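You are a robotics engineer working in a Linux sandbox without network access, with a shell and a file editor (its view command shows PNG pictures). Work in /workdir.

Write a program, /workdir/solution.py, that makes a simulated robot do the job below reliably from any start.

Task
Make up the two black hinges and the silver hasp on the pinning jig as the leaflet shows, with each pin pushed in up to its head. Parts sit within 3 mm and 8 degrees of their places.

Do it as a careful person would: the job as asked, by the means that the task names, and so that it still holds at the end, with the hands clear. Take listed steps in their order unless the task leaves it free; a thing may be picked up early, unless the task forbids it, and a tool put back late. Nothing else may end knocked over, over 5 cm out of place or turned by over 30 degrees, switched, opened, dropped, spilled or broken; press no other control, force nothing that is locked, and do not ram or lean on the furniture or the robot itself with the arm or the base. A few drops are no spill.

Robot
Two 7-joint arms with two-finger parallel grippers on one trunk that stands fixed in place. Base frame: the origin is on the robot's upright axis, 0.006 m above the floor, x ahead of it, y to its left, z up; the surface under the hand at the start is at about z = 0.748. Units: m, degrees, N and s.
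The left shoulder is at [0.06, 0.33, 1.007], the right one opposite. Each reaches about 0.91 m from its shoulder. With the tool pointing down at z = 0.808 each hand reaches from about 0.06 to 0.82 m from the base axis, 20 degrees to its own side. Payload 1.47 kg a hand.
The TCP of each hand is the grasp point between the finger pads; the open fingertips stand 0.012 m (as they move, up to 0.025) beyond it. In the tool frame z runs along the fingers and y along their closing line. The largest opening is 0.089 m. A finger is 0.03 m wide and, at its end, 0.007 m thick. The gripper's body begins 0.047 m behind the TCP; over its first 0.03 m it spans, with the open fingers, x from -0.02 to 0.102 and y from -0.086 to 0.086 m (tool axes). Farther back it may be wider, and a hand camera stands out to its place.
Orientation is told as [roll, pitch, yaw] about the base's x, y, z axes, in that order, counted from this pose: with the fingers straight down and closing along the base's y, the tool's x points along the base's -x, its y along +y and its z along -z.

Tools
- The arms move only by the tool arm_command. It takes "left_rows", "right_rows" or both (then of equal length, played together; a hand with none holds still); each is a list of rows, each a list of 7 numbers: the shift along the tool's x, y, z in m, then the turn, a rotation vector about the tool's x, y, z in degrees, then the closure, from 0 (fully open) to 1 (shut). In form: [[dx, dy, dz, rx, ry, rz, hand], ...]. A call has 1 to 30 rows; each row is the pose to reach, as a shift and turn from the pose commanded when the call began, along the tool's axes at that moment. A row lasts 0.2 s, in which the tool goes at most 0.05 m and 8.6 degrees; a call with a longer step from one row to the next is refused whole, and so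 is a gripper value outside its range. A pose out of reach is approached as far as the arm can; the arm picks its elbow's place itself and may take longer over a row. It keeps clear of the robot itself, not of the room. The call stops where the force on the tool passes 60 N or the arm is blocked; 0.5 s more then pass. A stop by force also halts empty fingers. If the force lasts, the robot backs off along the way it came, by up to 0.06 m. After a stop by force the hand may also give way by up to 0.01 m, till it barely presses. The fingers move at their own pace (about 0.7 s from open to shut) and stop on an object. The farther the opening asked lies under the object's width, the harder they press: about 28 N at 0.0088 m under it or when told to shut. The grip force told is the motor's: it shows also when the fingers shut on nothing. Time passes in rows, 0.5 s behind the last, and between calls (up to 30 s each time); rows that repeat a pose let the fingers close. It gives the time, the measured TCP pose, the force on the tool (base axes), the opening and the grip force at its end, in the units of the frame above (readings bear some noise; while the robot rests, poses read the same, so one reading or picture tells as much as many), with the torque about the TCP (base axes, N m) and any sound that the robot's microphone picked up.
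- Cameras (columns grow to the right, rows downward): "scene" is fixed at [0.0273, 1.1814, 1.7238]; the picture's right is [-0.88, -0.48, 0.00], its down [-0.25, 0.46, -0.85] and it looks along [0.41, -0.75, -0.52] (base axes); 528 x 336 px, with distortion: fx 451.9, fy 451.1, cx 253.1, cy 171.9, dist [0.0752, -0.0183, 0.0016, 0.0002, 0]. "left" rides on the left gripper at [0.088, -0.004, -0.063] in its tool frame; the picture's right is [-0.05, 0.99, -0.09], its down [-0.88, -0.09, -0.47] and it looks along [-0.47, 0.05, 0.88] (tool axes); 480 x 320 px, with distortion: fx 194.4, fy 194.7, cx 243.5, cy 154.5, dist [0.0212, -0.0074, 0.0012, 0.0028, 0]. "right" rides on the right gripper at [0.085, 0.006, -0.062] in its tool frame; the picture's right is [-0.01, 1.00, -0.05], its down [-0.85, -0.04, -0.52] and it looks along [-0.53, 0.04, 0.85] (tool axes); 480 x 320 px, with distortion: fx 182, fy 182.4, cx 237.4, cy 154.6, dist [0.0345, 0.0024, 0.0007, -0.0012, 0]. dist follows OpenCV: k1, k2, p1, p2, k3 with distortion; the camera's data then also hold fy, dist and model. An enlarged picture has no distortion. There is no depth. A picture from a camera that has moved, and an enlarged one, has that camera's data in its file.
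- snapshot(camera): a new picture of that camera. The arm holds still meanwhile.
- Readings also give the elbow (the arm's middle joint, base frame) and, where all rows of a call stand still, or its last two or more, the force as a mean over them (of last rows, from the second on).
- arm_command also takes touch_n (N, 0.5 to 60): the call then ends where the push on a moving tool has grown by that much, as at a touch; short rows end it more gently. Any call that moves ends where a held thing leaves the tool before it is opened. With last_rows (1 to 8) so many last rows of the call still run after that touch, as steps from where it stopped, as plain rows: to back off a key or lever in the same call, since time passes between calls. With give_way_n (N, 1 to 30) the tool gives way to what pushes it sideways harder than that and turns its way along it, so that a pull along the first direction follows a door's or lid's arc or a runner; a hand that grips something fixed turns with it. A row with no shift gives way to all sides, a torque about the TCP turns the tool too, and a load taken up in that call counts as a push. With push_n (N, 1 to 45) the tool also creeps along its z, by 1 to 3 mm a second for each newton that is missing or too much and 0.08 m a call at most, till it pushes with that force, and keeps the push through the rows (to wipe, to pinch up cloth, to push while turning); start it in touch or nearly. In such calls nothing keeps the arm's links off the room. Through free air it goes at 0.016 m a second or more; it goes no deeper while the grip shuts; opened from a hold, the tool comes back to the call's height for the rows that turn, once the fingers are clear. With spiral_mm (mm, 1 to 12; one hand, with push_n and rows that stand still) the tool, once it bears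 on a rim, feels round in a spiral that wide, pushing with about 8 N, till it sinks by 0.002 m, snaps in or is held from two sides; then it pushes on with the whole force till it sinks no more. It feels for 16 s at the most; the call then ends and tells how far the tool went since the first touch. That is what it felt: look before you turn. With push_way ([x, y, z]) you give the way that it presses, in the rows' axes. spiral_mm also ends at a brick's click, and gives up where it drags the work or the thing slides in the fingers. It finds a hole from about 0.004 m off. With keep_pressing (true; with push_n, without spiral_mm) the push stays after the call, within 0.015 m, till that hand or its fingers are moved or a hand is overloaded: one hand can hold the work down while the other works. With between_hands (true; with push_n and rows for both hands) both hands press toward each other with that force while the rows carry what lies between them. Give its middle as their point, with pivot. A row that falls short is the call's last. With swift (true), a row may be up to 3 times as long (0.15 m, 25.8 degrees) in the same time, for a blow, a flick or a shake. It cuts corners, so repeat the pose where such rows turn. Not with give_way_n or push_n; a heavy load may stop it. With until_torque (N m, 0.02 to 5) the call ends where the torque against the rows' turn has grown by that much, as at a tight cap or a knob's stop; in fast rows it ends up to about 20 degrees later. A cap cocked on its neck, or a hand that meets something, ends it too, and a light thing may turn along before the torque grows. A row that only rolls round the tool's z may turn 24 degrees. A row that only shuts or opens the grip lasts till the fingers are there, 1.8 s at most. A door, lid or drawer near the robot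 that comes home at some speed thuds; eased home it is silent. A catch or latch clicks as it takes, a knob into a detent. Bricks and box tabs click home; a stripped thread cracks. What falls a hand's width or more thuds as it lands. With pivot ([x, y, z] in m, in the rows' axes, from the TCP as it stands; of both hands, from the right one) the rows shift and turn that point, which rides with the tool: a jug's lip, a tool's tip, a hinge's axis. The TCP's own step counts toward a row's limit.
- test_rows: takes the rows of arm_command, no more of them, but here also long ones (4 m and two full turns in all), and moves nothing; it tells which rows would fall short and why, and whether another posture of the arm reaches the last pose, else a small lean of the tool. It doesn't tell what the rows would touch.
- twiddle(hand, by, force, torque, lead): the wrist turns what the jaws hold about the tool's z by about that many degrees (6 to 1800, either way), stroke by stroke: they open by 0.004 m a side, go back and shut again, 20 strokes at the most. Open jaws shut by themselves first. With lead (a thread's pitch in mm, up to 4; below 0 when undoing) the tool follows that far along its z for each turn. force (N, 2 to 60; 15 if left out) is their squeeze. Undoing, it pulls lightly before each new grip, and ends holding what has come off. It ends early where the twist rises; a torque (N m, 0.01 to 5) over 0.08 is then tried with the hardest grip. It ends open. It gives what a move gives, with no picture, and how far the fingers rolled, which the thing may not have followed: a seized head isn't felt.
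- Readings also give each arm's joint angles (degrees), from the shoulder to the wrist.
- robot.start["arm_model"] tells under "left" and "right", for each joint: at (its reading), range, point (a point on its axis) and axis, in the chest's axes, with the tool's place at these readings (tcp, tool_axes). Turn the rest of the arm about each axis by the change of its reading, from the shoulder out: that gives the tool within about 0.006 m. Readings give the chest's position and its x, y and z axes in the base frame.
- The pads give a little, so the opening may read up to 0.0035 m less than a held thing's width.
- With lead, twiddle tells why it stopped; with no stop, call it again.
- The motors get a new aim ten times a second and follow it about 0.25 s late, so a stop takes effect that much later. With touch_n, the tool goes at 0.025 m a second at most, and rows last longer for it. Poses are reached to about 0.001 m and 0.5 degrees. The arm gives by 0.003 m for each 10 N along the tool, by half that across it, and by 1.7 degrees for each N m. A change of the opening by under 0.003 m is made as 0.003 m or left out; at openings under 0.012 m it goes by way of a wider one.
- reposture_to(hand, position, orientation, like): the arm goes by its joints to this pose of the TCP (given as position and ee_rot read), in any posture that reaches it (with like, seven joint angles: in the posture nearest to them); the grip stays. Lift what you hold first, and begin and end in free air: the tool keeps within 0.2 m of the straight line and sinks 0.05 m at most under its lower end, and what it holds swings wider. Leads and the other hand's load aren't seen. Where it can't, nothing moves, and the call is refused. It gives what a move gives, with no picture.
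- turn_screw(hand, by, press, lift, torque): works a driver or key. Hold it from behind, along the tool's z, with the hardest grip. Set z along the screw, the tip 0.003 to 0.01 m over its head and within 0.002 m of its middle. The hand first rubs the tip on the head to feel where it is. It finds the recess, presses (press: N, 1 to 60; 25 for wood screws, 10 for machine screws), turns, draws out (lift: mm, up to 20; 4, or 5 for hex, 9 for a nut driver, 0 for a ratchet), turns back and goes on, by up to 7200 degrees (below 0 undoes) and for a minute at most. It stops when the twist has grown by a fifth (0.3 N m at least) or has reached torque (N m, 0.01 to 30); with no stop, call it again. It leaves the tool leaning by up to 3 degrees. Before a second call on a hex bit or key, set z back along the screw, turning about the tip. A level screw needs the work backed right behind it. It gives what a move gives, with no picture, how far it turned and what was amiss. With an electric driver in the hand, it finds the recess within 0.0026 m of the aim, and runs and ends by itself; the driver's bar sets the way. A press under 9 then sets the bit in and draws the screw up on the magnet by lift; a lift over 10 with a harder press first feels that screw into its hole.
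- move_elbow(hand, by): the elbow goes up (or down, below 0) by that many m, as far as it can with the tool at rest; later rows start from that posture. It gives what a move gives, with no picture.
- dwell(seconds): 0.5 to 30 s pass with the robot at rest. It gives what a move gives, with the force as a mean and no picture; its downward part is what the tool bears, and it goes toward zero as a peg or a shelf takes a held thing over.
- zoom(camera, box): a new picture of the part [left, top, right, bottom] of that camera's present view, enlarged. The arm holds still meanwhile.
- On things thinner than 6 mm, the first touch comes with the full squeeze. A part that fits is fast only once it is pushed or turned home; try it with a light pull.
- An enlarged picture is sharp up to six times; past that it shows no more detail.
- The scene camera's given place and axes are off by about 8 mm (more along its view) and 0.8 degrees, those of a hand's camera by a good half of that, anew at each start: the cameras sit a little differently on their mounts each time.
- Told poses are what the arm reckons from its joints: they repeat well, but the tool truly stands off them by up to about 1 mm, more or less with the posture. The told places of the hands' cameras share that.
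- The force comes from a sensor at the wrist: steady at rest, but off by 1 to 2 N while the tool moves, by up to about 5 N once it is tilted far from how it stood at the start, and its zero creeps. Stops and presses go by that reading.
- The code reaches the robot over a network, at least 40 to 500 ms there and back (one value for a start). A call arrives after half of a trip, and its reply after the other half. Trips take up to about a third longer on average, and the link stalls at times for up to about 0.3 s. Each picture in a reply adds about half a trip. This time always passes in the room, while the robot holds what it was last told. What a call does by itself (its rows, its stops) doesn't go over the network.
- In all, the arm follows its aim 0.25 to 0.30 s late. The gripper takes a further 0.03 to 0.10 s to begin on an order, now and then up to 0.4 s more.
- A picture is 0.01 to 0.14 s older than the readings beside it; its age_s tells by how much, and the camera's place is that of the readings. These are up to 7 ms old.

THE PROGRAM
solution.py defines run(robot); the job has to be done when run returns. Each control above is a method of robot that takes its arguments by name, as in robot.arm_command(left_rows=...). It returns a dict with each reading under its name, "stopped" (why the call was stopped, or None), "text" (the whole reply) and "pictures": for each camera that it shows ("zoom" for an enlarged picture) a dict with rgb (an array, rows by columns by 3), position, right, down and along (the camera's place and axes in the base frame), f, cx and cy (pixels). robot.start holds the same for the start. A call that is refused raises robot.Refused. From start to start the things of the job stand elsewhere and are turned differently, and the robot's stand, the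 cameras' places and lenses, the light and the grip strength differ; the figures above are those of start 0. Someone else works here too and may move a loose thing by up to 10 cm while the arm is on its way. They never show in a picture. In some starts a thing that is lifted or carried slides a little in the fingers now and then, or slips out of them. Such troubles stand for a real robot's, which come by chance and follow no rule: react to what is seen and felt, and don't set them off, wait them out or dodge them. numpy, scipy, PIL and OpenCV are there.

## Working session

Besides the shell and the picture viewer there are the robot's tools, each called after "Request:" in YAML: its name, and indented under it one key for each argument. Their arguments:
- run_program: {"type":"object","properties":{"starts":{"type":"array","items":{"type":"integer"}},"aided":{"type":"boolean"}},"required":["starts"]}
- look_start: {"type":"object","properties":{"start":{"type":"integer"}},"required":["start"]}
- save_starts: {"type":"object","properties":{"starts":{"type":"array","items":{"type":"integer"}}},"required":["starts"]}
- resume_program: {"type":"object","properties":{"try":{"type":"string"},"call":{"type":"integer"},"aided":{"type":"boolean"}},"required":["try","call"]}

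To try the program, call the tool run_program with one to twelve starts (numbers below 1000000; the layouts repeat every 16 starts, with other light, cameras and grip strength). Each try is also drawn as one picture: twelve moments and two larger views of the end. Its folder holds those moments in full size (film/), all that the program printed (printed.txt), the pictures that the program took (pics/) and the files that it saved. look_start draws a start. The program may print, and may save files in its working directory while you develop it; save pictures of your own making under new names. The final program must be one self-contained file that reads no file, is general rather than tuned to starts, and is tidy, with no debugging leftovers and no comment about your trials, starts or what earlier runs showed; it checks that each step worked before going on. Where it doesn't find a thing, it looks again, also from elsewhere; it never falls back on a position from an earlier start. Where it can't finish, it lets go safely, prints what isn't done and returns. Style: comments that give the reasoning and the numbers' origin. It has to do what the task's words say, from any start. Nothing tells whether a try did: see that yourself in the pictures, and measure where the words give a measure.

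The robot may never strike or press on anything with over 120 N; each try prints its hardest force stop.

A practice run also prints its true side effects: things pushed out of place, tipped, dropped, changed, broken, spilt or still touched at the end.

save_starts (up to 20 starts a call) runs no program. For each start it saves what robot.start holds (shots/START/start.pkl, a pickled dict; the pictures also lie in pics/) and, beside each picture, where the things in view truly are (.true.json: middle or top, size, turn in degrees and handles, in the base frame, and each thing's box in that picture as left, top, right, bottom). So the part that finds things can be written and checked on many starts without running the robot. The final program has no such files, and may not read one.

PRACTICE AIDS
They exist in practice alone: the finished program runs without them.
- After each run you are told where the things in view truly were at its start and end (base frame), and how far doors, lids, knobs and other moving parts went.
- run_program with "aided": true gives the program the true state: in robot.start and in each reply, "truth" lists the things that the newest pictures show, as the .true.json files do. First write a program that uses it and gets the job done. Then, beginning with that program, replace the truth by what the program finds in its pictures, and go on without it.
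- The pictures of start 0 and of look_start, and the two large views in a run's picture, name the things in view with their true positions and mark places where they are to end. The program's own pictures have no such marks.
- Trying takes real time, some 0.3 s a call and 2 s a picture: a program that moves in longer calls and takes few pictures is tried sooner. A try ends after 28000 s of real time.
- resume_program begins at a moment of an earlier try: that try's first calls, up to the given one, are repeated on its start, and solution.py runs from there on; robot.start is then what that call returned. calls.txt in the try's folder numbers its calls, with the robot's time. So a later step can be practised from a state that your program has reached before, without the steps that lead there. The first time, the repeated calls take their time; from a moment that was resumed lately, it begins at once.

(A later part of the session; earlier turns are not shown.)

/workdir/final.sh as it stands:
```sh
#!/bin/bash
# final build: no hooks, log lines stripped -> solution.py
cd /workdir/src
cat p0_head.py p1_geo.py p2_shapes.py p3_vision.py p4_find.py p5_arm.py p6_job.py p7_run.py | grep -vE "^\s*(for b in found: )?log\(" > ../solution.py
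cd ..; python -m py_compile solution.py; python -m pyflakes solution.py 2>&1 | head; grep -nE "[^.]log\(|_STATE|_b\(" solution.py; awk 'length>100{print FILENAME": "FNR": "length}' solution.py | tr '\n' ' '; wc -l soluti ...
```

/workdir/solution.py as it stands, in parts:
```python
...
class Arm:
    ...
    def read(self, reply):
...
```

```bash
cd /workdir && sed -n 1560,2030p solution.py
```

```text
                best = max(best, (min(ease, self.best_grip(body, goal)[0]), body),
                           key=lambda option: option[0])
        return best

    def ways_down(self, arm, body, pose, lean):
        """(merit, pose) for laying down the part taken at this pose. It is turned upright about
        the closing line as far as the hand can lean, and tips the rest of the way by itself."""
        lean += np.clip(swing(body.pose[:3, 2], Z) @ pose[:3, 1], -15.0 - lean, 66.0 - lean)
        fingers = finger_shape(50.0).hull
        for spot, aside in itertools.product(self.free_spots(), (-75, 0, 75)):
            end = hand_pose(bearing(spot - arm.shoulder) + aside, lean)
            left = body.moved(end @ inverse(pose))
            floor = min(left.corners[:, 2].min(), apply(end, fingers)[:, 2].min())
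            end = shift(spot - [*left.middle[:2], floor]) @ end
            ease = self.ease(arm, end)
            if ease > 0:   # one that won't tip upright yet is left crosswise, open from both sides
                yield ease + abs(aside) * (left.tilt > 85) / 5 - 2 * max(left.tilt, 35.0), end

    # --- Handling ---

    def pick(self, arm, body, grip, width=None):
        """Takes the part up, after two looks from ever closer."""
        width = held_width(body, width)
        self.forget(body)
        self.travel(arm, shift(55 * Z) @ body.pose @ grip, opening=width + 2 * CLEARANCE)
        body = self.look_at(arm, body, 12.0, 8.0)
        pose = body.pose @ grip
        up = unit(Z - pose[2, 1] * pose[:3, 1])   # the hand comes down in the plane of its pads
        tips = apply(pose, [[x, 0.0, fingertip_reach(width)] for x in (-PAD_HALF, PAD_HALF)])
        hover = (body.corners @ up).max() - (tips @ up).min() + 4
        arm.go(shift(hover * up) @ pose)
        body = self.look_at(arm, body, 2.0, 0.0)
        arm.settle(shift(hover * up) @ body.pose @ grip)
        arm.feel(-(hover - 2.5) * up, pace=2.0)
        if (arm.pose - body.pose @ grip)[2, 3] > 5.0:
            raise Missed(f"something is in the fingers' way at the {body.shape.name}")
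        arm.rest_at(body.pose @ grip)
        arm.set_opening(0.0)
        arm.load, arm.width = body.moved(inverse(arm.pose)), width
        if not width - 2.0 < arm.opening < width + 1.5:
            self.let_go(arm)
            raise Missed(f"the fingers missed the {body.shape.name}")
        self.lost.pop()
        if not self.jig.covers(body.middle, 0.0) and any(map(body.is_under, self.done)):
            self.draw_out(arm, body)
        arm.back_off(20 * Z)

    def draw_out(self, arm, body):
        """Draws a part out from under a pin's head, or a pin out of a knuckle, so that no joint
        is lifted with it. A pin that hangs by its tip is first raised level."""
        if body.shape is PIN and body.pose[2, 1] > 0:
            raised = turn(-body.tilt * body.pose[:3, 0], body.at(PIN_LENGTH * Y))
            arm.go(raised @ arm.aim, pace=4.0)
        depth = self.jig.local(body.corners)[:, 1].max() - JIG_Y[0] + HEAD_LENGTH
        arm.back_off(-depth * self.size * self.ahead, pace=4.0)

    def let_go(self, arm):
        arm.set_opening(max(arm.width, arm.opening) + 10.0)
        arm.load = None
        arm.back_off(30 * Z)

    def put_down(self, arm, pose):
        """Lowers the hand to the pose, till it touches, and tells where it left the part."""
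        self.travel(arm, shift(25 * Z) @ pose)
        if not arm.feel(-19 * Z, pace=3.0):
            arm.feel(-12 * Z)
        lying = arm.load.moved(arm.pose)
        lying = lying.moved(shift((self.table - lying.corners[:, 2].min()) * Z))
        self.loose.insert(0, lying)
        self.let_go(arm)
        return lying

    def stage(self, body, goal):
        """Lays the part on the table, turned so that one grip serves from there to the jig."""
        options = [(arm, grip_on(body, lean, reverse) @ turn(half * Z))
                   for arm in self.arms for reverse in (False, True)
                   for lean, half in ((15.0, 180), (10.0, 0), (25.0, 0), (40.0, 0))]
        best = (0.0, None)
        for ease, arm, grip in sorted(((self.access(arm, body, body.pose @ grip), arm, grip)
                                       for arm, grip in options), key=lambda option: -option[0]):
            if ease > best[0]:
                onward, lying = self.best_spot(arm, grip, goal)
                best = max(best, (min(ease, onward), arm, grip, lying), key=lambda plan: plan[0])
        if best[1] is None:
            raise Missed(f"the {body.shape.name} is out of reach")
        _, arm, grip, lying = best
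        self.pick(arm, body, grip)
        return self.put_down(arm, lying.pose @ grip)

    def rescue(self, body):
        """Takes a part that leans, lies on another face or is hemmed in. The pinches are tried in
        turn, and the part is laid on the bare table."""
        plans = {}
        for (rank, (axis, width, place)), arm, side, lean in itertools.product(
                enumerate(pinches(body)), self.arms, (-1, 1), (-22.0, -5.0, 5.0, 25.0)):
            pose, depth = pinch_on(body, axis, width, place, side, lean)
            ease = self.access(arm, body, pose, width)
            if ease > 0 and abs(pose[2, 1]) < 0.75:
                for merit, end in self.ways_down(arm, body, pose, lean):
                    plans.setdefault((rank, side * lean > 0), []).append(
                        (merit + ease + 2 * depth - 5 * rank, arm, pose, end, width))
        best = [max(alike, key=lambda plan: plan[0]) for alike in plans.values()]
        for _, arm, pose, end, width in sorted(best, key=lambda plan: -plan[0]):
            with contextlib.suppress(Missed):
                self.pick(arm, body, inverse(body.pose) @ pose, width)
                self.forget(self.put_down(arm, end))
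                return
        self.drag(body)

    def drag(self, body):
        """Slides a part that no pinch gets at under the shut fingers' tips: away from the jig if
        it lies close to it, else towards the middle of the bare table."""
        way, plans = -self.ahead, []
        if self.spots and not self.jig.covers(body.middle, 60.0):
            way = unit((np.mean(self.spots, axis=0) - body.middle) * [1, 1, 0])
        for arm, lean, side, aside, beyond in itertools.product(
                self.arms, (5.0, 15.0, 25.0, 35.0), (-1, 1), (0, -12, 12), (10, 3, -4)):
            point = body.middle + aside * np.cross(Z, way) - beyond * way
            pose = fingertip_at(point, self.ahead, lean, side)
            ease = self.access(arm, body, pose, 0.0)
            if ease > 0:
                plans.append((ease + 2 * beyond - 2 * abs(aside) - lean, arm, pose))
        if not plans:
            raise Trouble(f"the fingers can't get at the {body.shape.name}")
        _, arm, pose = max(plans, key=lambda plan: plan[0])
        self.forget(body)
        self.travel(arm, shift(35 * Z) @ pose, opening=0.0)
        if arm.feel(-48 * Z, pace=2.0):
            arm.play([shift(-Z) @ arm.aim] * 2)   # presses with 3 N
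            arm.feel(25 * way, force=8.0, pace=3.0)
        arm.back_off(30 * Z)

    def fetch(self, goal):
        """Takes up a part for the goal with a grip that serves at the jig. Tells the arm."""
        for _ in range(4):
            body = self.locate(goal)
            if lies_well(body):
                try:
                    if self.best_grip(body, goal)[0] < 2 + 2 * self.troubles:
                        body = self.stage(body, goal)
                    _, arm, body, grip = self.best_grip(body, goal)
                    self.pick(arm, body, grip)
                    arm.check_grip()
                    return arm
                except Missed:
                    body = self.locate(goal)
            self.rescue(body)
        raise Trouble(f"the {goal.shape.name} won't lie so that it can be taken")

    # --- At the jig ---

    def watch(self, arm, goal):
        """Brings the other hand to where it sees a part from the side, since the working hand's
        camera looks down on it and can't tell its height well. Tells whether it got there."""
        watcher = self.other(arm)
        aside = watcher.side * np.cross(Z, self.ahead)
        for distances, rolls in (((240.0, 280.0, 330.0), (15.0, 25.0)), ((205.0,), (0.0, 10.0))):
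            views = [shift(goal.pose[:3, 3] + far * aside - back * self.ahead + 130 * Z)
                     @ turn(-roll * watcher.side * self.ahead)
                     @ hand_pose(bearing(self.ahead), 20.0)
                     for far in distances for back in (70.0, 110.0) for roll in rolls]
            view = max(views, key=lambda pose: self.ease(watcher, pose, rise=0.0))
            if self.ease(watcher, view, rise=0.0) > 0:
                if norm(watcher.aim - view) > 0.01:
                    watcher.go(view)
                return True
        return False

    def jig_pictures(self, arm, region, hiding, watched):
        """Pictures of the region by this hand, and by the other if it watches, set on the jig."""
        pictures = [self.register(arm.photograph(around(region, 16)), hiding)]
        if watched:
            side = self.other(arm).photograph(around(region, 22))
            pictures.append(self.register(side, [*hiding, pictures[0].fingers], reach=8.0))
        return pictures

    def see_load(self, arm, goal, watched):
        """Where the held part is against the jig. If it seems to have slid, the other hand looks
        too: to one camera, a shadow along an edge can look like a slide of 2 mm."""
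        arm.check_grip()
        body = arm.load.moved(arm.pose)
        pictures = self.jig_pictures(arm, np.vstack([body.corners, goal.corners]), [body], watched)
        body, fingers = arm.load.moved(pictures[0].tool), [pictures[0].fingers]
        if watched:
            seen = fit(fit(body, pictures, fingers, tilt=8.0, reach=12.0), pictures, fingers,
                       tilt=8.0)
        else:
            seen = refit(body, pictures)
            unsure = seen.support < 0.8 or np.abs(seen.corners - body.corners)[:, 2].max() > 1.0
            if unsure and self.watch(arm, goal):
                return self.see_load(arm, goal, True)
        if seen.support < 0.8:
            slid = find_slid(body, pictures)
            seen = slid if slid.support > seen.support + 0.1 else seen
        if seen.support < 0.55:
            raise Trouble(f"the {body.shape.name} has shifted in the fingers")
        arm.load = unrolled(seen).moved(inverse(pictures[0].tool))
        return unrolled(seen)

    def line_up(self, arm, target, goal, watched=False):
        """Brings the held part to the target. Tells where it is then, in the tool's frame."""
        for _ in range(4):
            seen = self.see_load(arm, goal, watched)
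            held = seen.moved(inverse(arm.pose))
            pose = target.pose @ inverse(held.pose)
            lean, roll = np.degrees(np.arcsin([pose[:3, 2] @ self.ahead, abs(pose[2, 1])]))
            if not LEANS[0] - 10 < lean < LEANS[-1] + 12 or roll > 12 or arm.slack(pose) < -5:
                raise Trouble(f"the {goal.shape.name} has turned too far in the fingers")
            arm.settle(pose)
            if np.linalg.norm(seen.corners - target.corners, axis=1).max() < 3.0:
                break
        return held

    def seat(self, arm, goal):
        """Lowers a leaf over its pegs, or the staple into its pocket. Camera and arm aren't always
        as exact as these fits are tight. A part that stops on the pegs or the pocket's rim is
        moved round in a small circle under a light push. One that stops higher up is lifted and
        tried a little aside, since rubbing there could roll the other leaf off its pegs."""
        rim = {STRAP: LOOP_TOP - POCKET_DEPTH, STAPLE: POCKET_DEPTH}.get(goal.shape, PEG_HEIGHT)
        above = goal.moved(shift((rim * self.size + 4) * Z))
        self.travel(arm, shift(8 * Z) @ above.pose @ inverse(arm.load.pose))
        self.lost.append(goal)   # from here on, any trouble leads to a look at the joint
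        held = self.line_up(arm, above, goal)
        over, pegs = arm.aim, (PEG_HEIGHT + 1.5) * self.size
        bears = arm.force[2] + (5.0 if goal.shape is STAPLE else 1.0)   # more pries a leaf loose

        def height():
            return held.moved(arm.pose).pose[2, 3] - goal.pose[2, 3]

        def lower():
            arm.feel(-(height() + 3.0) * Z, pace=1.2)
            for _ in range(12):   # a passing jolt ends that move too; only a lasting force counts
                if height() > 1.2 and arm.force[2] < bears:
                    arm.play([shift(-0.6 * Z) @ arm.aim] * 3)

        lower()
        # A picture tells least along its line of sight, and that leans across the jig.
        for aside in (1.3 * Y, -1.3 * Y, 2.5 * Y, -2.5 * Y, 1.5 * X, -1.5 * X):
            if height() > pegs and arm.holds:
                arm.back_off(4 * Z, pace=2.0)
                arm.settle(shift(goal.pose[:3, :3] @ aside + 3 * Z) @ over)
                lower()
        for radius in (0.8, 1.3, 1.8, 2.4):
            if 1.2 < height() <= pegs and arm.holds:
                arm.play([shift(apply(turn(angle * Z), radius * X)) @ arm.aim
                          for angle in range(0, 400, 30)] + [arm.aim])
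                lower()
        if height() > 5.0:
            raise Trouble(f"the {goal.shape.name} doesn't go down into its place")
        self.let_go(arm)
        arm.back_off(-35 * self.ahead, ROW_MM)

    def check(self, arm, goals):
        """Looks whether these parts sit in their places, and ticks their steps off or back on."""
        picture = arm.photograph(around(np.vstack([goal.corners for goal in goals]), 18))
        self.register(picture, [goal for goal in goals if goal not in self.done])
        for goal in goals:
            body = refit(goal, [picture], {*self.done, *goals} - {goal})
            # A little within the task's 3 mm and 8 degrees.
            self.tick(goal, body.support > 0.55 and norm(body.middle - goal.middle) < 2.2
                      and norm(turn_between(body.pose, goal.pose)) < 6.0)

    def tick(self, goal, in_place):
        if goal in self.done and not in_place:
            self.done.remove(goal)
            self.lost.append(goal)
        elif goal not in self.done and in_place:
            self.done.append(goal)
            self.lost = [body for body in self.lost if body.shape is not goal.shape]

    def start_pin(self, arm, goal):
        """Sets the pin into the first knuckle. Its friction builds up over the first 9 mm and may
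        be more than the pads can pass on, so they push only until they slide. One that goes
        easily would slide out again, so it goes on as far as the pads stay clear of the jig."""
        lead = 5.0
        ready = goal.moved(shift(-(PIN_LENGTH * self.size + lead) * self.ahead))
        self.travel(arm, shift(8 * Z - 3 * self.ahead) @ ready.pose @ inverse(arm.load.pose))
        self.lost.append(ready.moved(shift(-20 * Z)))   # where it would fall
        watched = self.watch(arm, goal)
        for _ in range(3):
            start = ready.pose @ inverse(self.line_up(arm, ready, goal, watched).pose)
            depth, most = -lead, 0.0
            for gone, push in arm.pushing(start, self.ahead):
                if push < most - 4.0:
                    break
                depth, most = gone - lead, max(most, push)
                enough = self.size * (14.0 if most > 4.0 else 27.0)
                if depth > enough or push > (9.0 if depth < 1.9 else 30.0):
                    break
            arm.relax()
            if depth > 3.0 or not arm.holds:
                self.let_go(arm)
                return
            arm.go(start, pace=3.0)   # it has met the knuckle's face
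        raise Trouble("the pin doesn't go into the knuckle")

    def see_pin(self, arm, goal, watched):
        """The pin as it sticks in the joint, and the gap between its head and the knuckle. It is
        loose in the bore, and droops by up to 20 degrees while only its tip is in."""
        length, leaves = PIN_LENGTH * self.size, self.leaves_of(goal)
        region = np.vstack([goal.corners, goal.corners - (length - 8) * self.ahead])
        pictures = self.jig_pictures(arm, region, [goal], watched)
        hiding = [*leaves, pictures[0].fingers]
        shifts = combined([np.eye(4)], np.outer(spread(2.5, 0.5), self.ahead),
                          np.outer(spread(2.0, 0.5), goal.pose[:3, 0]))
        free = dict(height=1.0, tilt=5.0) if watched else dict(height=0.0)
        found = []
        for gap, droop in itertools.product(np.arange(0.0, length, 4.0), (0.0, 7.0, 14.0, 21.0)):
            if not droop or (watched and gap > length - 20):
                pin = goal.moved(turn(droop * goal.pose[:3, 0], goal.pose[:3, 3])
                                 @ shift(-gap * self.ahead))
                pin = best_of(pin, pictures[0], shifts, 1.0, hiding)
                found.append(fit(pin, pictures, hiding, yaw=2.0, reach=7.0, **free))
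        # Of a pin that is nearly home little is seen, and so little may match by chance.
        pin = max(found, key=lambda p: p.support + 0.1 * norm(p.middle - goal.middle) / length)
        outer = fit(leaves[0], pictures[:1], [leaves[1], pin], height=0.0)   # its pegs leave play
        mouth = (outer if outer.support > 0.5 else leaves[0]).at([0.0, -LEAF_HALF, KNUCKLE])
        return pin, (mouth - pin.pose[:3, 3]) @ self.ahead

    def push_home(self, pin, goal, limit):
        """Pushes on the end of the pin's head with the tip of a shut finger, which can't slip, and
        lifts the head level as soon as it bears. The hand is as upright as its reach allows, so
        that the other finger's tip stays above the rests. Tells the arm."""
        end, home = (body.at([0.0, -HEAD_LENGTH, 0.3]) for body in (pin, goal))
        gap, plans = (home - end) @ self.ahead, []
        for arm, lean, side in itertools.product(self.arms, range(10, 41, 5), (-1, 1)):
            pose = fingertip_at(end - 4 * self.ahead, self.ahead, lean, side)
            # The arm gives by 0.7 mm for each N, so it has to aim that far beyond.
            ease = self.ease(arm, shift((gap + 4 + 0.7 * limit) * self.ahead) @ pose, rise=30.0)
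            plans.append((ease - 2 * lean if ease > 3 else ease - 100, arm, pose))
        _, arm, start = max(plans, key=lambda plan: plan[0])
        self.travel(arm, shift(20 * Z) @ start, opening=0.0)
        if not arm.feel(-20 * Z, pace=2.5):
            arm.settle(start)
        above = arm.place[2] - start[2, 3] + 0.5 * bool(arm.stopped)
        if above > 3.5:
            raise Missed("something lies behind the pin's head")
        for gone, push in arm.pushing(shift(above * Z) @ start, self.ahead,
                                      home - end - gap * self.ahead - above * Z):
            if push > limit or gone > gap + 13:
                break
        arm.relax()
        arm.back_off(-5 * self.ahead)
        return arm

    def finish_pin(self, arm, goal):
        """Pushes a started pin in up to its head, harder each time that a look shows a gap. That
        is measured to about 0.3 mm, and to 1 mm at worst: so much may remain after a hard push."""
        far_out = True
        for allowed, limit in ((0.6, 30.0), (0.6, 38.0), (0.8, 46.0), (1.0, 52.0), (1.2, None)):
            pin, gap = self.see_pin(arm, goal, far_out and self.watch(arm, goal))
            if not far_out and (pin.support < 0.7 or gap > 0.6 * PIN_LENGTH * self.size):
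                pin, gap = self.see_pin(arm, goal, self.watch(arm, goal))
            if pin.support < 0.6 or gap < allowed:
                self.tick(goal, pin.support >= 0.6)
                return
            if limit:
                arm, far_out = self.look_down(goal, self.push_home(pin, goal, limit)), False
        raise Trouble("the pin doesn't go in up to its head")

    def look_down(self, goal, arm=None):
        """Takes a hand, this one if it can, to where it sees the goal's place. Tells the arm."""
        point = goal.pose[:3, 3] - 10 * self.ahead
        view = self.view(point, 150.0, arm and [arm])
        _, arm, pose = view if view[0] > 0 else self.view(point, 150.0)
        self.travel(arm, pose, opening=20.0)
        return arm

    # --- The steps ---

    def inspect(self, arm, goal):
        """Sees whether the step is done, and whether the joint's other parts still sit."""
        if goal.shape is PIN:
            self.finish_pin(arm, goal)
            arm = min(self.arms, key=lambda arm: norm(arm.place - goal.middle))
        goals = [leaf for leaf in self.leaves_of(goal) if leaf in self.done or leaf is goal]
        self.check(arm, goals or [goal])

    def clear_way(self, goal):
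        """Moves parts out of the goal's way, but for one of its own kind: that will be used."""
        for body in list(self.lost):
            if (body.shape is not goal.shape and goal.covers(body.middle, 45.0)
                    and self.look_around(body.middle, body.shape)):
                self.lost.remove(body)
        bodies = [body for body in self.loose if body.support > SURE and self.in_way(body, goal)]
        alike = [body for body in bodies if body.shape is goal.shape]
        for body in bodies:
            later = [other for other in self.to_do if other.shape is body.shape]
            if later and body not in alike[:1]:
                try:
                    self.stage(body, later[-1]) if lies_well(body) else self.rescue(body)
                except Missed:
                    self.rescue(body)

    def free_hands(self):
        """After trouble: lays down what a hand still holds, and notes where one has lost a part."""
        for arm in self.arms:
            if arm.load and arm.holds:
                goal = next(goal for goal in self.to_do if goal.shape is arm.load.shape)
                for grip in (inverse(arm.load.pose), grip_on(arm.load, LEANS[0])):
                    ease, lying = self.best_spot(arm, grip, goal)
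                    if ease > 0:   # else it has turned too far to be laid down level
                        break
                if lying is None:
                    raise Trouble("there is no bare spot on the table")
                self.forget(self.put_down(arm, lying.pose @ grip))
            elif arm.load:
                body = arm.load.moved(arm.pose)
                self.lost.append(body.moved(shift((self.table + 15 - body.middle[2]) * Z)))
                self.let_go(arm)

    def step(self):
        """Does the first step that is still to be done."""
        goal = self.to_do[0]
        self.free_hands()
        if any(body.shape is goal.shape and goal.covers(body.middle, 45.0) for body in self.lost):
            with contextlib.suppress(Missed):   # a pin that can't be pushed is taken out again
                self.inspect(self.look_down(goal), goal)
            if self.to_do[:1] != [goal]:        # it has got there after all
                return
        pins = [part for part in self.done if part.shape is PIN]
        if any(goal in self.leaves_of(pin) for pin in pins):   # carried, it would hang folded
            raise Trouble("a pinned joint has left its place")
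        self.clear_way(goal)
        arm = self.fetch(goal)
        (self.start_pin if goal.shape is PIN else self.seat)(arm, goal)
        self.inspect(arm, goal)
        if goal not in self.done:
            raise Trouble(f"the {goal.shape.name} doesn't sit in its place")
        if not self.to_do:   # a last look at the earlier joints: something may have fallen on them
            for pin in pins[::-1]:
                self.check(self.look_down(pin), self.leaves_of(pin))

    def work(self):
        """Goes through the steps, trying again after trouble. Tells why it gave up, if it did."""
        most = -1
        while not self.goals or self.to_do:
            try:
                self.step() if self.goals else self.prepare()
                why = "parts keep leaving their places"
            except (Trouble, self.robot.Refused) as trouble:
                why = str(trouble)
            progress = len(self.done) if self.goals else -1
            self.troubles, most = 0 if progress > most else self.troubles + 1, max(most, progress)
            if self.troubles >= MOST_TROUBLES:
                return why
        return None

    def withdraw(self):
        """Lays down what is still held, and takes both hands clear of the work."""
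        if self.jig is None:
            return
        for _ in range(3):
            try:
                self.free_hands()
                for arm in sorted(self.arms, key=lambda arm: -arm.place[2]):
                    self.park(arm)
                return
            except (Trouble, self.robot.Refused) as trouble:
                why = str(trouble)
        print(f"The hands couldn't be taken clear, because {why}.")
def run(robot):
    job = Job(robot)
    why = job.work()
    job.withdraw()
    if why:
        undone = [goal.shape for goal in job.to_do] or [shape for shape, _ in STEPS]
        print(f"Not finished, because {why}.",
              f"Still to be put in place: {', '.join(shape.name for shape in undone)}.")
    else:
        print("Both hinges and the hasp are made up, with each pin in up to its head.")
```

```bash
cd /workdir && python - <<'E'
for f in ('p4_find.py','p6_job.py'):
    p='src/'+f; s=open(p).read().rstrip('\n')+'\n\n\n'; open(p,'w').write(s)
E
./final.sh; python - <<'E'
import ast,re
src=open('/workdir/solution.py').read()
t=ast.parse(src)
names=set()
for n in ast.walk(t):
    if isinstance(n,(ast.FunctionDef,ast.ClassDef)): names.add(n.name)
for n in t.body:
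    if isinstance(n,ast.Assign):
        for x in ast.walk(n):
            if isinstance(x,ast.Name) and isinstance(x.ctx,ast.Store): names.add(x.id)
for n in sorted(names):
    if len(re.findall(r'\b'+n+r'\b',src))<2: print('unused',n)
# unused locals
for f in ast.walk(t):
    if isinstance(f,ast.FunctionDef):
        st={x.id for x in ast.walk(f) if isinstance(x,ast.Name) and isinstance(x.ctx,ast.Store)}|{a.arg for a in f.args.args}
        ld={x.id for x in ast.walk(f) if isinstance(x,ast.Name) and isinstance(x.ctx,ast.Load)}
        u=st-ld-{'_','self'}
        if u: print(f.name,u)
print(re.findall(r'\n\n\n\n+',src).__len__())
E
cp solution.py w/final_v1.py
```

```text
python3.13: No module named pyflakes
2034 solution.py
edges {'dark', 'blur'}
edges {'eye', 'dark', 'blur'}
edges {'dark', 'blur'}
edges {'dark'}
0
```

Request:
run_program:
  starts: [96]

```text
start 96: the program ran to its end; ended at 1170 s after 780 calls; force stops 0; side effects: none; picture: runs/048_start96/film.png
truly, at the start (base frame, m): outer hinge leaf middle [0.67, 0.193, 0.776], turned -136.0 degrees; inner hinge leaf middle [0.617, -0.156, 0.775], turned -155.0 degrees; long hinge pin middle [0.655, 0.038, 0.773], turned -97.0 degrees; outer hinge leaf middle [0.608, 0.134, 0.776], turned -136.0 degrees; inner hinge leaf middle [0.606, -0.257, 0.775], turned -95.0 degrees; long hinge pin middle [0.65, 0.002, 0.773], turned -97.0 degrees; outer hasp leaf middle [0.731, 0.253, 0.776], turned -136.0 degrees; slotted hasp strap middle [0.596, -0.377, 0.775], turned -95.0 degrees; long hinge pin middle [0.646, -0.035, 0.773], turned -97.0 degrees; trunk staple middle [0.71, -0.199, 0.762], turned -113.0 degrees; inner leaf board middle [0.604, -0.283, 0.758], turned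 -95.0 degrees; outer leaf board middle [0.671, 0.195, 0.759], turned -136.0 degrees; pin board middle [0.648, -0.025, 0.761], turned -97.0 degrees
truly, at the end (base frame, m): outer hinge leaf middle [0.791, -0.019, 0.789], turned -95.0 degrees; inner hinge leaf middle [0.801, 0.067, 0.789], turned -99.0 degrees; long hinge pin middle [0.797, 0.087, 0.789], turned -96.0 degrees; outer hinge leaf middle [0.806, 0.107, 0.789], turned -95.0 degrees; inner hinge leaf middle [0.787, -0.058, 0.789], turned -99.0 degrees; long hinge pin middle [0.782, -0.038, 0.789], turned 83.0 degrees; outer hasp leaf middle [0.776, -0.144, 0.789], turned -95.0 degrees; slotted hasp strap middle [0.768, -0.212, 0.789], turned -98.0 degrees; long hinge pin middle [0.767, -0.163, 0.789], turned -95.0 degrees; trunk staple middle [0.764, -0.24, 0.793], turned -97.0 degrees; inner leaf board middle [0.604, -0.283, 0.758], turned -95.0 degrees; outer leaf board middle [0.671, 0.195, 0.759], turned -136.0 degrees; pin board middle [0.648, -0.025, 0.761], turned -97.0 degrees; large thumb nut middle [0.706, 0.593, 0.765], turned -116.0 degrees
Both hinges and the hasp are made up, with each pin in up to its head.
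```

View /workdir/runs/048_start96/film.png

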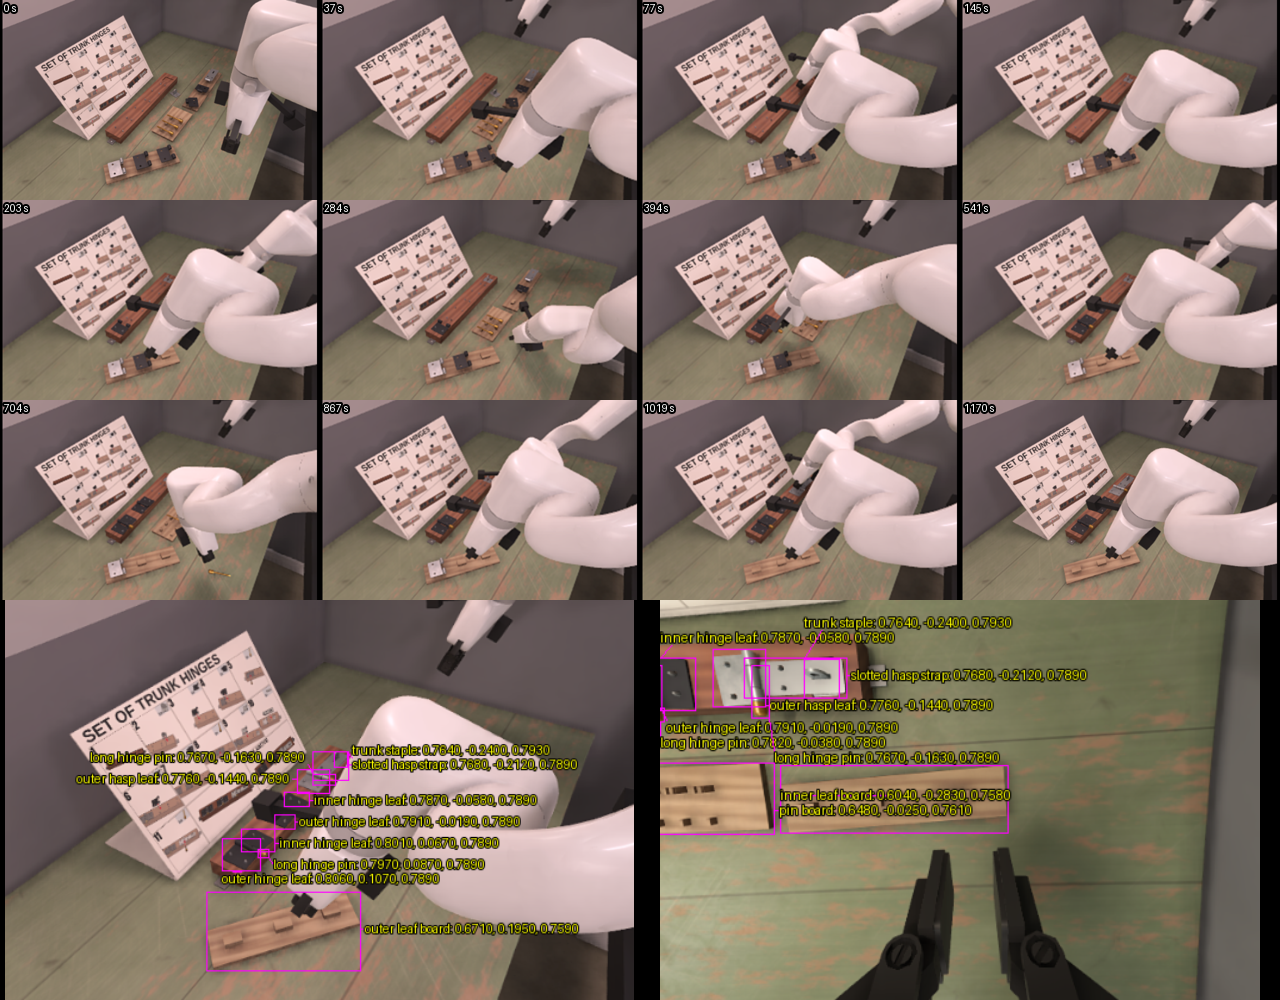

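```bash
cd /workdir && ls runs/048_start96 runs/048_start96/film; ls runs/048_start96/pics | wc -l; ls runs/048_start96/pics | tail -12; tail -12 runs/048_start96/calls.txt | cut -c1-200; cat w/t95.py
```

```text
runs/048_start96:
calls.txt
film
film.png
pics
printed.txt
solution.py

runs/048_start96/film:
00_0s.png
01_37s.png
02_77s.png
03_145s.png
04_203s.png
05_284s.png
06_394s.png
07_541s.png
08_704s.png
09_867s.png
10_1019s.png
11_1170s.png
264
783_zoom.json
783_zoom.png
784_zoom.json
784_zoom.png
827_zoom.json
827_zoom.png
828_zoom.json
828_zoom.png
832_zoom.json
832_zoom.png
836_zoom.json
836_zoom.png
769 1155.7 s zoom
770 1156.6 s zoom
771 1158.2 s arm_command
772 1159.9 s arm_command
773 1161.3 s arm_command
774 1161.5 s zoom
775 1163.1 s arm_command
776 1164.8 s arm_command
777 1166.2 s arm_command
778 1166.4 s zoom
779 1168.0 s arm_command
780 1170.0 s reposture_to
from lib import *
ims=[]
for r in sys.argv[1:]:
    S=load('/workdir/runs/'+r)
    for c,g in re.findall(r'\[(\d+) \d+s\] +gap (-?0\.\d+)',open(f'/workdir/runs/{r}/log.txt').read()):
        s=[s for s in S if s['call']<=int(c)][-1]; p=pic_of(s); f=[f for f in s['fits'] if 'outer' in f[0]][-1]; p.camera=f[5]
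        m=Body(OUTER,f[1],f[2]).at([0,-25,5.7]); q=p.project(m); k=300/(30/p.pixel_size(m))
        im=cv2.warpAffine((255*(p.rgb/255)**.75).astype(np.uint8),np.array([[k,0,150-q[0]*k],[0,k,150-q[1]*k]]),(300,300),flags=cv2.INTER_CUBIC)
        cv2.putText(im,r[-2:]+' '+g,(4,16),0,.5,(255,255,0)); ims.append(im)
mont(ims,3)
```

Request:
run_program:
  starts: [97,98,99,100,101,102,103,104]

```text
start 97: the program ran to its end; ended at 1014 s after 615 calls; force stops 0; side effects: none; picture: runs/049_start97/film.png
truly, at the start (base frame, m): outer hinge leaf middle [0.568, 0.228, 0.854], turned -111.0 degrees; inner hinge leaf middle [0.509, -0.164, 0.854], turned -74.0 degrees; long hinge pin middle [0.647, 0.086, 0.85], turned -110.0 degrees; outer hinge leaf middle [0.546, 0.139, 0.854], turned 159.0 degrees; inner hinge leaf middle [0.534, -0.252, 0.854], turned -74.0 degrees; long hinge pin middle [0.632, 0.046, 0.85], turned -110.0 degrees; outer hasp leaf middle [0.599, 0.312, 0.854], turned -111.0 degrees; slotted hasp strap middle [0.567, -0.369, 0.854], turned -74.0 degrees; long hinge pin middle [0.618, 0.005, 0.85], turned -110.0 degrees; trunk staple middle [0.666, -0.265, 0.837], turned -16.0 degrees; inner leaf board middle [0.541, -0.277, 0.835], turned -74.0 degrees; pin board middle [0.623, 0.015, 0.837], turned -110.0 degrees; outer leaf board middle [0.568, 0.23, 0.836], turned -111.0 degrees
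truly, at the end (base frame, m): outer hinge leaf middle [0.766, 0.144, 0.864], turned -93.0 degrees; inner hinge leaf middle [0.762, 0.104, 0.864], turned -95.0 degrees; long hinge pin middle [0.747, 0.001, 0.864], turned -94.0 degrees; outer hinge leaf middle [0.756, 0.02, 0.864], turned -93.0 degrees; inner hinge leaf middle [0.752, -0.019, 0.864], turned -96.0 degrees; long hinge pin middle [0.737, -0.122, 0.864], turned -93.0 degrees; outer hasp leaf middle [0.745, -0.103, 0.864], turned -93.0 degrees; slotted hasp strap middle [0.739, -0.169, 0.864], turned -96.0 degrees; long hinge pin middle [0.758, 0.124, 0.864], turned -93.0 degrees; trunk staple middle [0.736, -0.197, 0.868], turned -95.0 degrees; outer leaf board middle [0.568, 0.23, 0.836], turned -111.0 degrees; inner leaf board middle [0.541, -0.277, 0.835], turned -74.0 degrees; pin board middle [0.623, 0.015, 0.837], turned -110.0 degrees; guide plate middle [0.719, 0.602, 0.851], turned 32.0 degrees; leaflet middle [0.927, -0.138, 0.976], turned -99.0 degrees; back stop middle [0.682, 0.661, 0.851], turned -148.0 degrees
Both hinges and the hasp are made up, with each pin in up to its head.

start 98: the program ran to its end; ended at 893 s after 633 calls; force stops 0; side effects: none; picture: runs/049_start98/film.png
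truly, at the start (base frame, m): outer hinge leaf middle [0.562, -0.491, 0.856], turned -111.0 degrees; inner hinge leaf middle [0.667, 0.15, 0.855], turned -88.0 degrees; long hinge pin middle [0.623, -0.149, 0.853], turned -89.0 degrees; outer hinge leaf middle [0.529, -0.578, 0.856], turned -111.0 degrees; inner hinge leaf middle [0.67, 0.066, 0.855], turned -88.0 degrees; long hinge pin middle [0.624, -0.192, 0.853], turned -89.0 degrees; outer hasp leaf middle [0.595, -0.405, 0.856], turned -111.0 degrees; slotted hasp strap middle [0.673, -0.046, 0.855], turned -88.0 degrees; long hinge pin middle [0.625, -0.234, 0.853], turned -89.0 degrees; trunk staple middle [0.673, -0.563, 0.84], turned -71.0 degrees; inner leaf board middle [0.67, 0.042, 0.838], turned -88.0 degrees; outer leaf board middle [0.563, -0.489, 0.839], turned -111.0 degrees; pin board middle [0.626, -0.223, 0.84], turned -89.0 degrees
truly, at the end (base frame, m): outer hinge leaf middle [0.77, -0.185, 0.866], turned -95.0 degrees; inner hinge leaf middle [0.765, -0.222, 0.866], turned -99.0 degrees; long hinge pin middle [0.747, -0.32, 0.866], turned -96.0 degrees; outer hinge leaf middle [0.784, -0.068, 0.866], turned -95.0 degrees; inner hinge leaf middle [0.779, -0.105, 0.866], turned -99.0 degrees; long hinge pin middle [0.761, -0.203, 0.866], turned -96.0 degrees; outer hasp leaf middle [0.756, -0.303, 0.866], turned -95.0 degrees; slotted hasp strap middle [0.747, -0.366, 0.866], turned -98.0 degrees; long hinge pin middle [0.775, -0.086, 0.866], turned -95.0 degrees; trunk staple middle [0.744, -0.393, 0.869], turned -97.0 degrees; large thumb nut middle [0.612, 0.384, 0.845], turned -115.0 degrees; outer leaf board middle [0.563, -0.489, 0.839], turned -111.0 degrees; large thumb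 nut middle [0.636, 0.435, 0.845], turned -115.0 degrees; back stop middle [0.705, 0.431, 0.854], turned -115.0 degrees; pin board middle [0.626, -0.223, 0.84], turned -89.0 degrees; plate board middle [0.705, 0.431, 0.838], turned -115.0 degrees
Both hinges and the hasp are made up, with each pin in up to its head.

start 99: the program ran to its end; ended at 1160 s after 790 calls; force stops 0; side effects: none; picture: runs/049_start99/film.png
truly, at the start (base frame, m): outer hinge leaf middle [0.751, 0.209, 0.702], turned -102.0 degrees; inner hinge leaf middle [0.65, -0.156, 0.704], turned 103.0 degrees; long hinge pin middle [0.55, -0.343, 0.701], turned 100.0 degrees; outer hinge leaf middle [0.734, 0.128, 0.702], turned -102.0 degrees; inner hinge leaf middle [0.634, -0.087, 0.704], turned 103.0 degrees; long hinge pin middle [0.544, -0.309, 0.701], turned 100.0 degrees; outer hasp leaf middle [0.768, 0.291, 0.702], turned -102.0 degrees; slotted hasp strap middle [0.613, 0.006, 0.704], turned 103.0 degrees; long hinge pin middle [0.538, -0.274, 0.701], turned 100.0 degrees; trunk staple middle [0.525, 0.047, 0.69], turned -61.0 degrees; pin board middle [0.538, -0.283, 0.69], turned 100.0 degrees; outer leaf board middle [0.752, 0.211, 0.687], turned -102.0 degrees; inner leaf board middle [0.63, -0.066, 0.688], turned 103.0 degrees; large thumb nut middle [0.703, 0.456, 0.693], turned -115.0 degrees; large thumb nut middle [0.725, 0.501, 0.693], turned -115.0 degrees; back stop middle [0.786, 0.496, 0.701], turned -115.0 degrees
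truly, at the end (base frame, m): outer hinge leaf middle [0.789, -0.057, 0.713], turned -94.0 degrees; inner hinge leaf middle [0.786, -0.091, 0.713], turned -98.0 degrees; long hinge pin middle [0.792, 0.034, 0.713], turned -94.0 degrees; outer hinge leaf middle [0.799, 0.051, 0.713], turned -94.0 degrees; inner hinge leaf middle [0.796, 0.017, 0.713], turned -98.0 degrees; long hinge pin middle [0.782, -0.074, 0.713], turned -94.0 degrees; outer hasp leaf middle [0.779, -0.165, 0.713], turned -94.0 degrees; slotted hasp strap middle [0.772, -0.224, 0.713], turned -97.0 degrees; long hinge pin middle [0.772, -0.182, 0.713], turned -94.0 degrees; trunk staple middle [0.77, -0.248, 0.716], turned -95.0 degrees; pin board middle [0.538, -0.283, 0.69], turned 100.0 degrees; outer leaf board middle [0.752, 0.211, 0.687], turned -102.0 degrees; large thumb nut middle [0.703, 0.456, 0.693], turned -115.0 degrees; large thumb nut middle [0.725, 0.501, 0.693], turned -115.0 degrees; back stop middle [0.786, 0.496, 0.701], turned -115.0 degrees; plate board middle [0.786, 0.496, 0.688], turned -115.0 degrees
Both hinges and the hasp are made up, with each pin in up to its head.

start 100: the program ran to its end; ended at 831 s after 613 calls; force stops 0; side effects: none; picture: runs/049_start100/film.png
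truly, at the start (base frame, m): outer hinge leaf middle [0.558, 0.119, 0.757], turned -89.0 degrees; inner hinge leaf middle [0.6, -0.251, 0.759], turned -107.0 degrees; long hinge pin middle [0.598, -0.049, 0.756], turned -114.0 degrees; outer hinge leaf middle [0.56, 0.043, 0.757], turned -89.0 degrees; inner hinge leaf middle [0.577, -0.326, 0.759], turned -107.0 degrees; long hinge pin middle [0.584, -0.081, 0.756], turned -114.0 degrees; outer hasp leaf middle [0.557, 0.194, 0.757], turned -89.0 degrees; slotted hasp strap middle [0.548, -0.425, 0.759], turned -107.0 degrees; long hinge pin middle [0.57, -0.113, 0.756], turned -114.0 degrees; trunk staple middle [0.688, 0.008, 0.744], turned 36.0 degrees; outer leaf board middle [0.558, 0.12, 0.742], turned -89.0 degrees; large thumb nut middle [0.706, 0.37, 0.749], turned -46.0 degrees; large thumb nut middle [0.671, 0.405, 0.749], turned -46.0 degrees; pin board middle [0.575, -0.105, 0.745], turned -114.0 degrees; spacer sleeve middle [0.637, 0.44, 0.751], turned -46.0 degrees; back stop middle [0.696, 0.462, 0.757], turned -46.0 degrees
truly, at the end (base frame, m): outer hinge leaf middle [0.75, 0.016, 0.766], turned -86.0 degrees; inner hinge leaf middle [0.755, -0.115, 0.766], turned -90.0 degrees; long hinge pin middle [0.753, -0.199, 0.765], turned -87.0 degrees; outer hinge leaf middle [0.754, -0.083, 0.766], turned -86.0 degrees; inner hinge leaf middle [0.751, -0.016, 0.766], turned -89.0 degrees; long hinge pin middle [0.749, -0.1, 0.766], turned -86.0 degrees; outer hasp leaf middle [0.757, -0.183, 0.766], turned -86.0 degrees; slotted hasp strap middle [0.759, -0.237, 0.766], turned -89.0 degrees; long hinge pin middle [0.745, 0.0, 0.766], turned -86.0 degrees; trunk staple middle [0.76, -0.26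, 0.769], turned 92.0 degrees; inner leaf board middle [0.571, -0.347, 0.743], turned -107.0 degrees; spacer sleeve middle [0.637, 0.44, 0.751], turned -46.0 degrees; large thumb nut middle [0.671, 0.405, 0.749], turned -46.0 degrees; large thumb nut middle [0.706, 0.37, 0.749], turned -46.0 degrees; back stop middle [0.696, 0.462, 0.757], turned -46.0 degrees; plate board middle [0.696, 0.462, 0.743], turned -46.0 degrees
Both hinges and the hasp are made up, with each pin in up to its head.

start 101: the program ran to its end; ended at 993 s after 696 calls; force stops 0; side effects: none; picture: runs/049_start101/film.png
truly, at the start (base frame, m): outer hinge leaf middle [0.595, 0.101, 0.765], turned -117.0 degrees; inner hinge leaf middle [0.664, -0.347, 0.762], turned -77.0 degrees; long hinge pin middle [0.649, -0.075, 0.761], turned -78.0 degrees; outer hinge leaf middle [0.555, 0.02, 0.765], turned -117.0 degrees; inner hinge leaf middle [0.683, -0.431, 0.762], turned -77.0 degrees; long hinge pin middle [0.658, -0.115, 0.761], turned -78.0 degrees; outer hasp leaf middle [0.629, 0.17, 0.765], turned 86.0 degrees; slotted hasp strap middle [0.709, -0.544, 0.762], turned -77.0 degrees; long hinge pin middle [0.667, -0.156, 0.761], turned -78.0 degrees; trunk staple middle [0.718, 0.104, 0.747], turned 143.0 degrees; pin board middle [0.666, -0.145, 0.748], turned -78.0 degrees; outer leaf board middle [0.596, 0.102, 0.746], turned -117.0 degrees
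truly, at the end (base frame, m): outer hinge leaf middle [0.771, -0.078, 0.773], turned -89.0 degrees; inner hinge leaf middle [0.771, -0.116, 0.773], turned -92.0 degrees; long hinge pin middle [0.764, -0.217, 0.773], turned -89.0 degrees; outer hinge leaf middle [0.772, 0.043, 0.773], turned -89.0 degrees; inner hinge leaf middle [0.772, 0.005, 0.773], turned -93.0 degrees; long hinge pin middle [0.766, 0.023, 0.773], turned -89.0 degrees; outer hasp leaf middle [0.77, -0.198, 0.773], turned -89.0 degrees; slotted hasp strap middle [0.769, -0.263, 0.773], turned -91.0 degrees; long hinge pin middle [0.765, -0.097, 0.773], turned -89.0 degrees; trunk staple middle [0.769, -0.29, 0.777], turned 89.0 degrees; large thumb nut middle [0.642, 0.48, 0.752], turned -56.0 degrees; inner leaf board middle [0.689, -0.456, 0.745], turned -77.0 degrees; large thumb nut middle [0.61, 0.528, 0.752], turned -56.0 degrees; pin board middle [0.666, -0.145, 0.748], turned -78.0 degrees; outer leaf board middle [0.596, 0.102, 0.746], turned -117.0 degrees; spacer sleeve middle [0.579, 0.574, 0.755], turned -56.0 degrees
Both hinges and the hasp are made up, with each pin in up to its head.

start 102: the program ran to its end; ended at 817 s after 637 calls; force stops 0; side effects: none; picture: runs/049_start102/film.png
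truly, at the start (base frame, m): outer hinge leaf middle [0.641, 0.228, 0.748], turned -146.0 degrees; inner hinge leaf middle [0.583, -0.262, 0.748], turned -87.0 degrees; long hinge pin middle [0.557, -0.014, 0.749], turned -58.0 degrees; outer hinge leaf middle [0.578, 0.185, 0.748], turned -146.0 degrees; inner hinge leaf middle [0.587, -0.34, 0.748], turned -87.0 degrees; long hinge pin middle [0.576, -0.045, 0.749], turned -58.0 degrees; outer hasp leaf middle [0.705, 0.27, 0.748], turned -146.0 degrees; slotted hasp strap middle [0.593, -0.443, 0.748], turned -87.0 degrees; long hinge pin middle [0.596, -0.077, 0.749], turned -58.0 degrees; trunk staple middle [0.512, -0.315, 0.735], turned 134.0 degrees; outer leaf board middle [0.643, 0.229, 0.733], turned -146.0 degrees; pin board middle [0.592, -0.068, 0.737], turned -58.0 degrees; large thumb nut middle [0.633, 0.424, 0.739], turned -107.0 degrees; inner leaf board middle [0.588, -0.362, 0.733], turned -87.0 degrees; large thumb nut middle [0.648, 0.472, 0.739], turned -107.0 degrees
truly, at the end (base frame, m): outer hinge leaf middle [0.726, -0.066, 0.757], turned -96.0 degrees; inner hinge leaf middle [0.735, 0.004, 0.757], turned -100.0 degrees; long hinge pin middle [0.704, -0.185, 0.757], turned -96.0 degrees; outer hinge leaf middle [0.74, 0.037, 0.757], turned -96.0 degrees; inner hinge leaf middle [0.721, -0.099, 0.757], turned -99.0 degrees; long hinge pin middle [0.718, -0.082, 0.757], turned -96.0 degrees; outer hasp leaf middle [0.712, -0.17, 0.757], turned -96.0 degrees; slotted hasp strap middle [0.703, -0.225, 0.757], turned -99.0 degrees; long hinge pin middle [0.732, 0.021, 0.757], turned -96.0 degrees; trunk staple middle [0.7, -0.249, 0.76], turned 81.0 degrees; inner leaf board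 middle [0.588, -0.362, 0.733], turned -87.0 degrees; outer leaf board middle [0.643, 0.229, 0.733], turned -146.0 degrees; large thumb nut middle [0.633, 0.424, 0.739], turned -107.0 degrees; large thumb nut middle [0.648, 0.472, 0.739], turned -107.0 degrees; back stop middle [0.71, 0.477, 0.747], turned -107.0 degrees; plate board middle [0.71, 0.477, 0.733], turned -107.0 degrees
Both hinges and the hasp are made up, with each pin in up to its head.

start 103: the program ran to its end; ended at 924 s after 728 calls; force stops 0; side effects: none; picture: runs/049_start103/film.png
truly, at the start (base frame, m): outer hinge leaf middle [0.599, 0.161, 0.772], turned -100.0 degrees; inner hinge leaf middle [0.674, -0.295, 0.773], turned -65.0 degrees; long hinge pin middle [0.576, -0.068, 0.771], turned -97.0 degrees; outer hinge leaf middle [0.582, 0.071, 0.772], turned -100.0 degrees; inner hinge leaf middle [0.713, -0.38, 0.773], turned -65.0 degrees; long hinge pin middle [0.571, -0.106, 0.771], turned -97.0 degrees; outer hasp leaf middle [0.616, 0.252, 0.772], turned -100.0 degrees; slotted hasp strap middle [0.765, -0.493, 0.773], turned -65.0 degrees; long hinge pin middle [0.567, -0.144, 0.771], turned -97.0 degrees; trunk staple middle [0.458, 0.096, 0.757], turned -154.0 degrees; outer leaf board middle [0.599, 0.163, 0.755], turned -100.0 degrees; pin board middle [0.57, -0.134, 0.758], turned -97.0 degrees
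truly, at the end (base frame, m): outer hinge leaf middle [0.735, -0.046, 0.783], turned -86.0 degrees; inner hinge leaf middle [0.736, -0.084, 0.783], turned -89.0 degrees; long hinge pin middle [0.734, -0.184, 0.782], turned -87.0 degrees; outer hinge leaf middle [0.731, 0.073, 0.783], turned -86.0 degrees; inner hinge leaf middle [0.732, 0.035, 0.783], turned -90.0 degrees; long hinge pin middle [0.73, -0.066, 0.783], turned -86.0 degrees; outer hasp leaf middle [0.739, -0.165, 0.783], turned -87.0 degrees; slotted hasp strap middle [0.741, -0.229, 0.783], turned -89.0 degrees; long hinge pin middle [0.725, 0.054, 0.783], turned -87.0 degrees; trunk staple middle [0.741, -0.256, 0.786], turned 92.0 degrees; inner leaf board middle [0.724, -0.404, 0.755], turned -65.0 degrees; pin board middle [0.57, -0.134, 0.758], turned -97.0 degrees; outer leaf board middle [0.599, 0.163, 0.755], turned -100.0 degrees; large thumb nut middle [0.562, 0.571, 0.761], turned -133.0 degrees; guide plate middle [0.714, 0.539, 0.771], turned 47.0 degrees; back stop middle [0.664, 0.585, 0.77], turned -133.0 degrees
Both hinges and the hasp are made up, with each pin in up to its head.

start 104: the program ran to its end; ended at 889 s after 700 calls; force stops 0; side effects: none; picture: runs/049_start104/film.png
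truly, at the start (base frame, m): outer hinge leaf middle [0.544, -0.02, 0.853], turned -77.0 degrees; inner hinge leaf middle [0.616, -0.278, 0.853], turned -65.0 degrees; long hinge pin middle [0.708, 0.322, 0.852], turned -97.0 degrees; outer hinge leaf middle [0.565, -0.108, 0.853], turned -77.0 degrees; inner hinge leaf middle [0.651, -0.352, 0.853], turned -65.0 degrees; long hinge pin middle [0.703, 0.28, 0.852], turned -97.0 degrees; outer hasp leaf middle [0.524, 0.068, 0.853], turned -77.0 degrees; slotted hasp strap middle [0.698, -0.451, 0.853], turned -65.0 degrees; long hinge pin middle [0.698, 0.239, 0.852], turned -97.0 degrees; trunk staple middle [0.696, -0.173, 0.836], turned 84.0 degrees; spacer sleeve middle [0.65, 0.626, 0.845], turned -52.0 degrees; large thumb nut middle [0.685, 0.583, 0.841], turned -52.0 degrees; inner leaf board middle [0.661, -0.374, 0.835], turned -65.0 degrees
truly, at the end (base frame, m): outer hinge leaf middle [0.774, 0.128, 0.861], turned -90.0 degrees; inner hinge leaf middle [0.768, -0.022, 0.861], turned -95.0 degrees; long hinge pin middle [0.767, 0.11, 0.861], turned -91.0 degrees; outer hinge leaf middle [0.77, 0.014, 0.861], turned -90.0 degrees; inner hinge leaf middle [0.772, 0.092, 0.861], turned -94.0 degrees; long hinge pin middle [0.759, -0.118, 0.861], turned -91.0 degrees; outer hasp leaf middle [0.765, -0.101, 0.861], turned -91.0 degrees; slotted hasp strap middle [0.763, -0.163, 0.861], turned -93.0 degrees; long hinge pin middle [0.763, -0.004, 0.861], turned -91.0 degrees; trunk staple middle [0.761, -0.189, 0.864], turned 88.0 degrees; inner leaf board middle [0.661, -0.374, 0.835], turned -65.0 degrees; pin board middle [0.701, 0.25, 0.838], turned -97.0 degrees; large thumb nut middle [0.721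, 0.538, 0.841], turned -52.0 degrees; large thumb nut middle [0.685, 0.583, 0.841], turned -52.0 degrees; spacer sleeve middle [0.65, 0.626, 0.845], turned -52.0 degrees; outer leaf board middle [0.544, -0.018, 0.835], turned -77.0 degrees
Both hinges and the hasp are made up, with each pin in up to its head.
```

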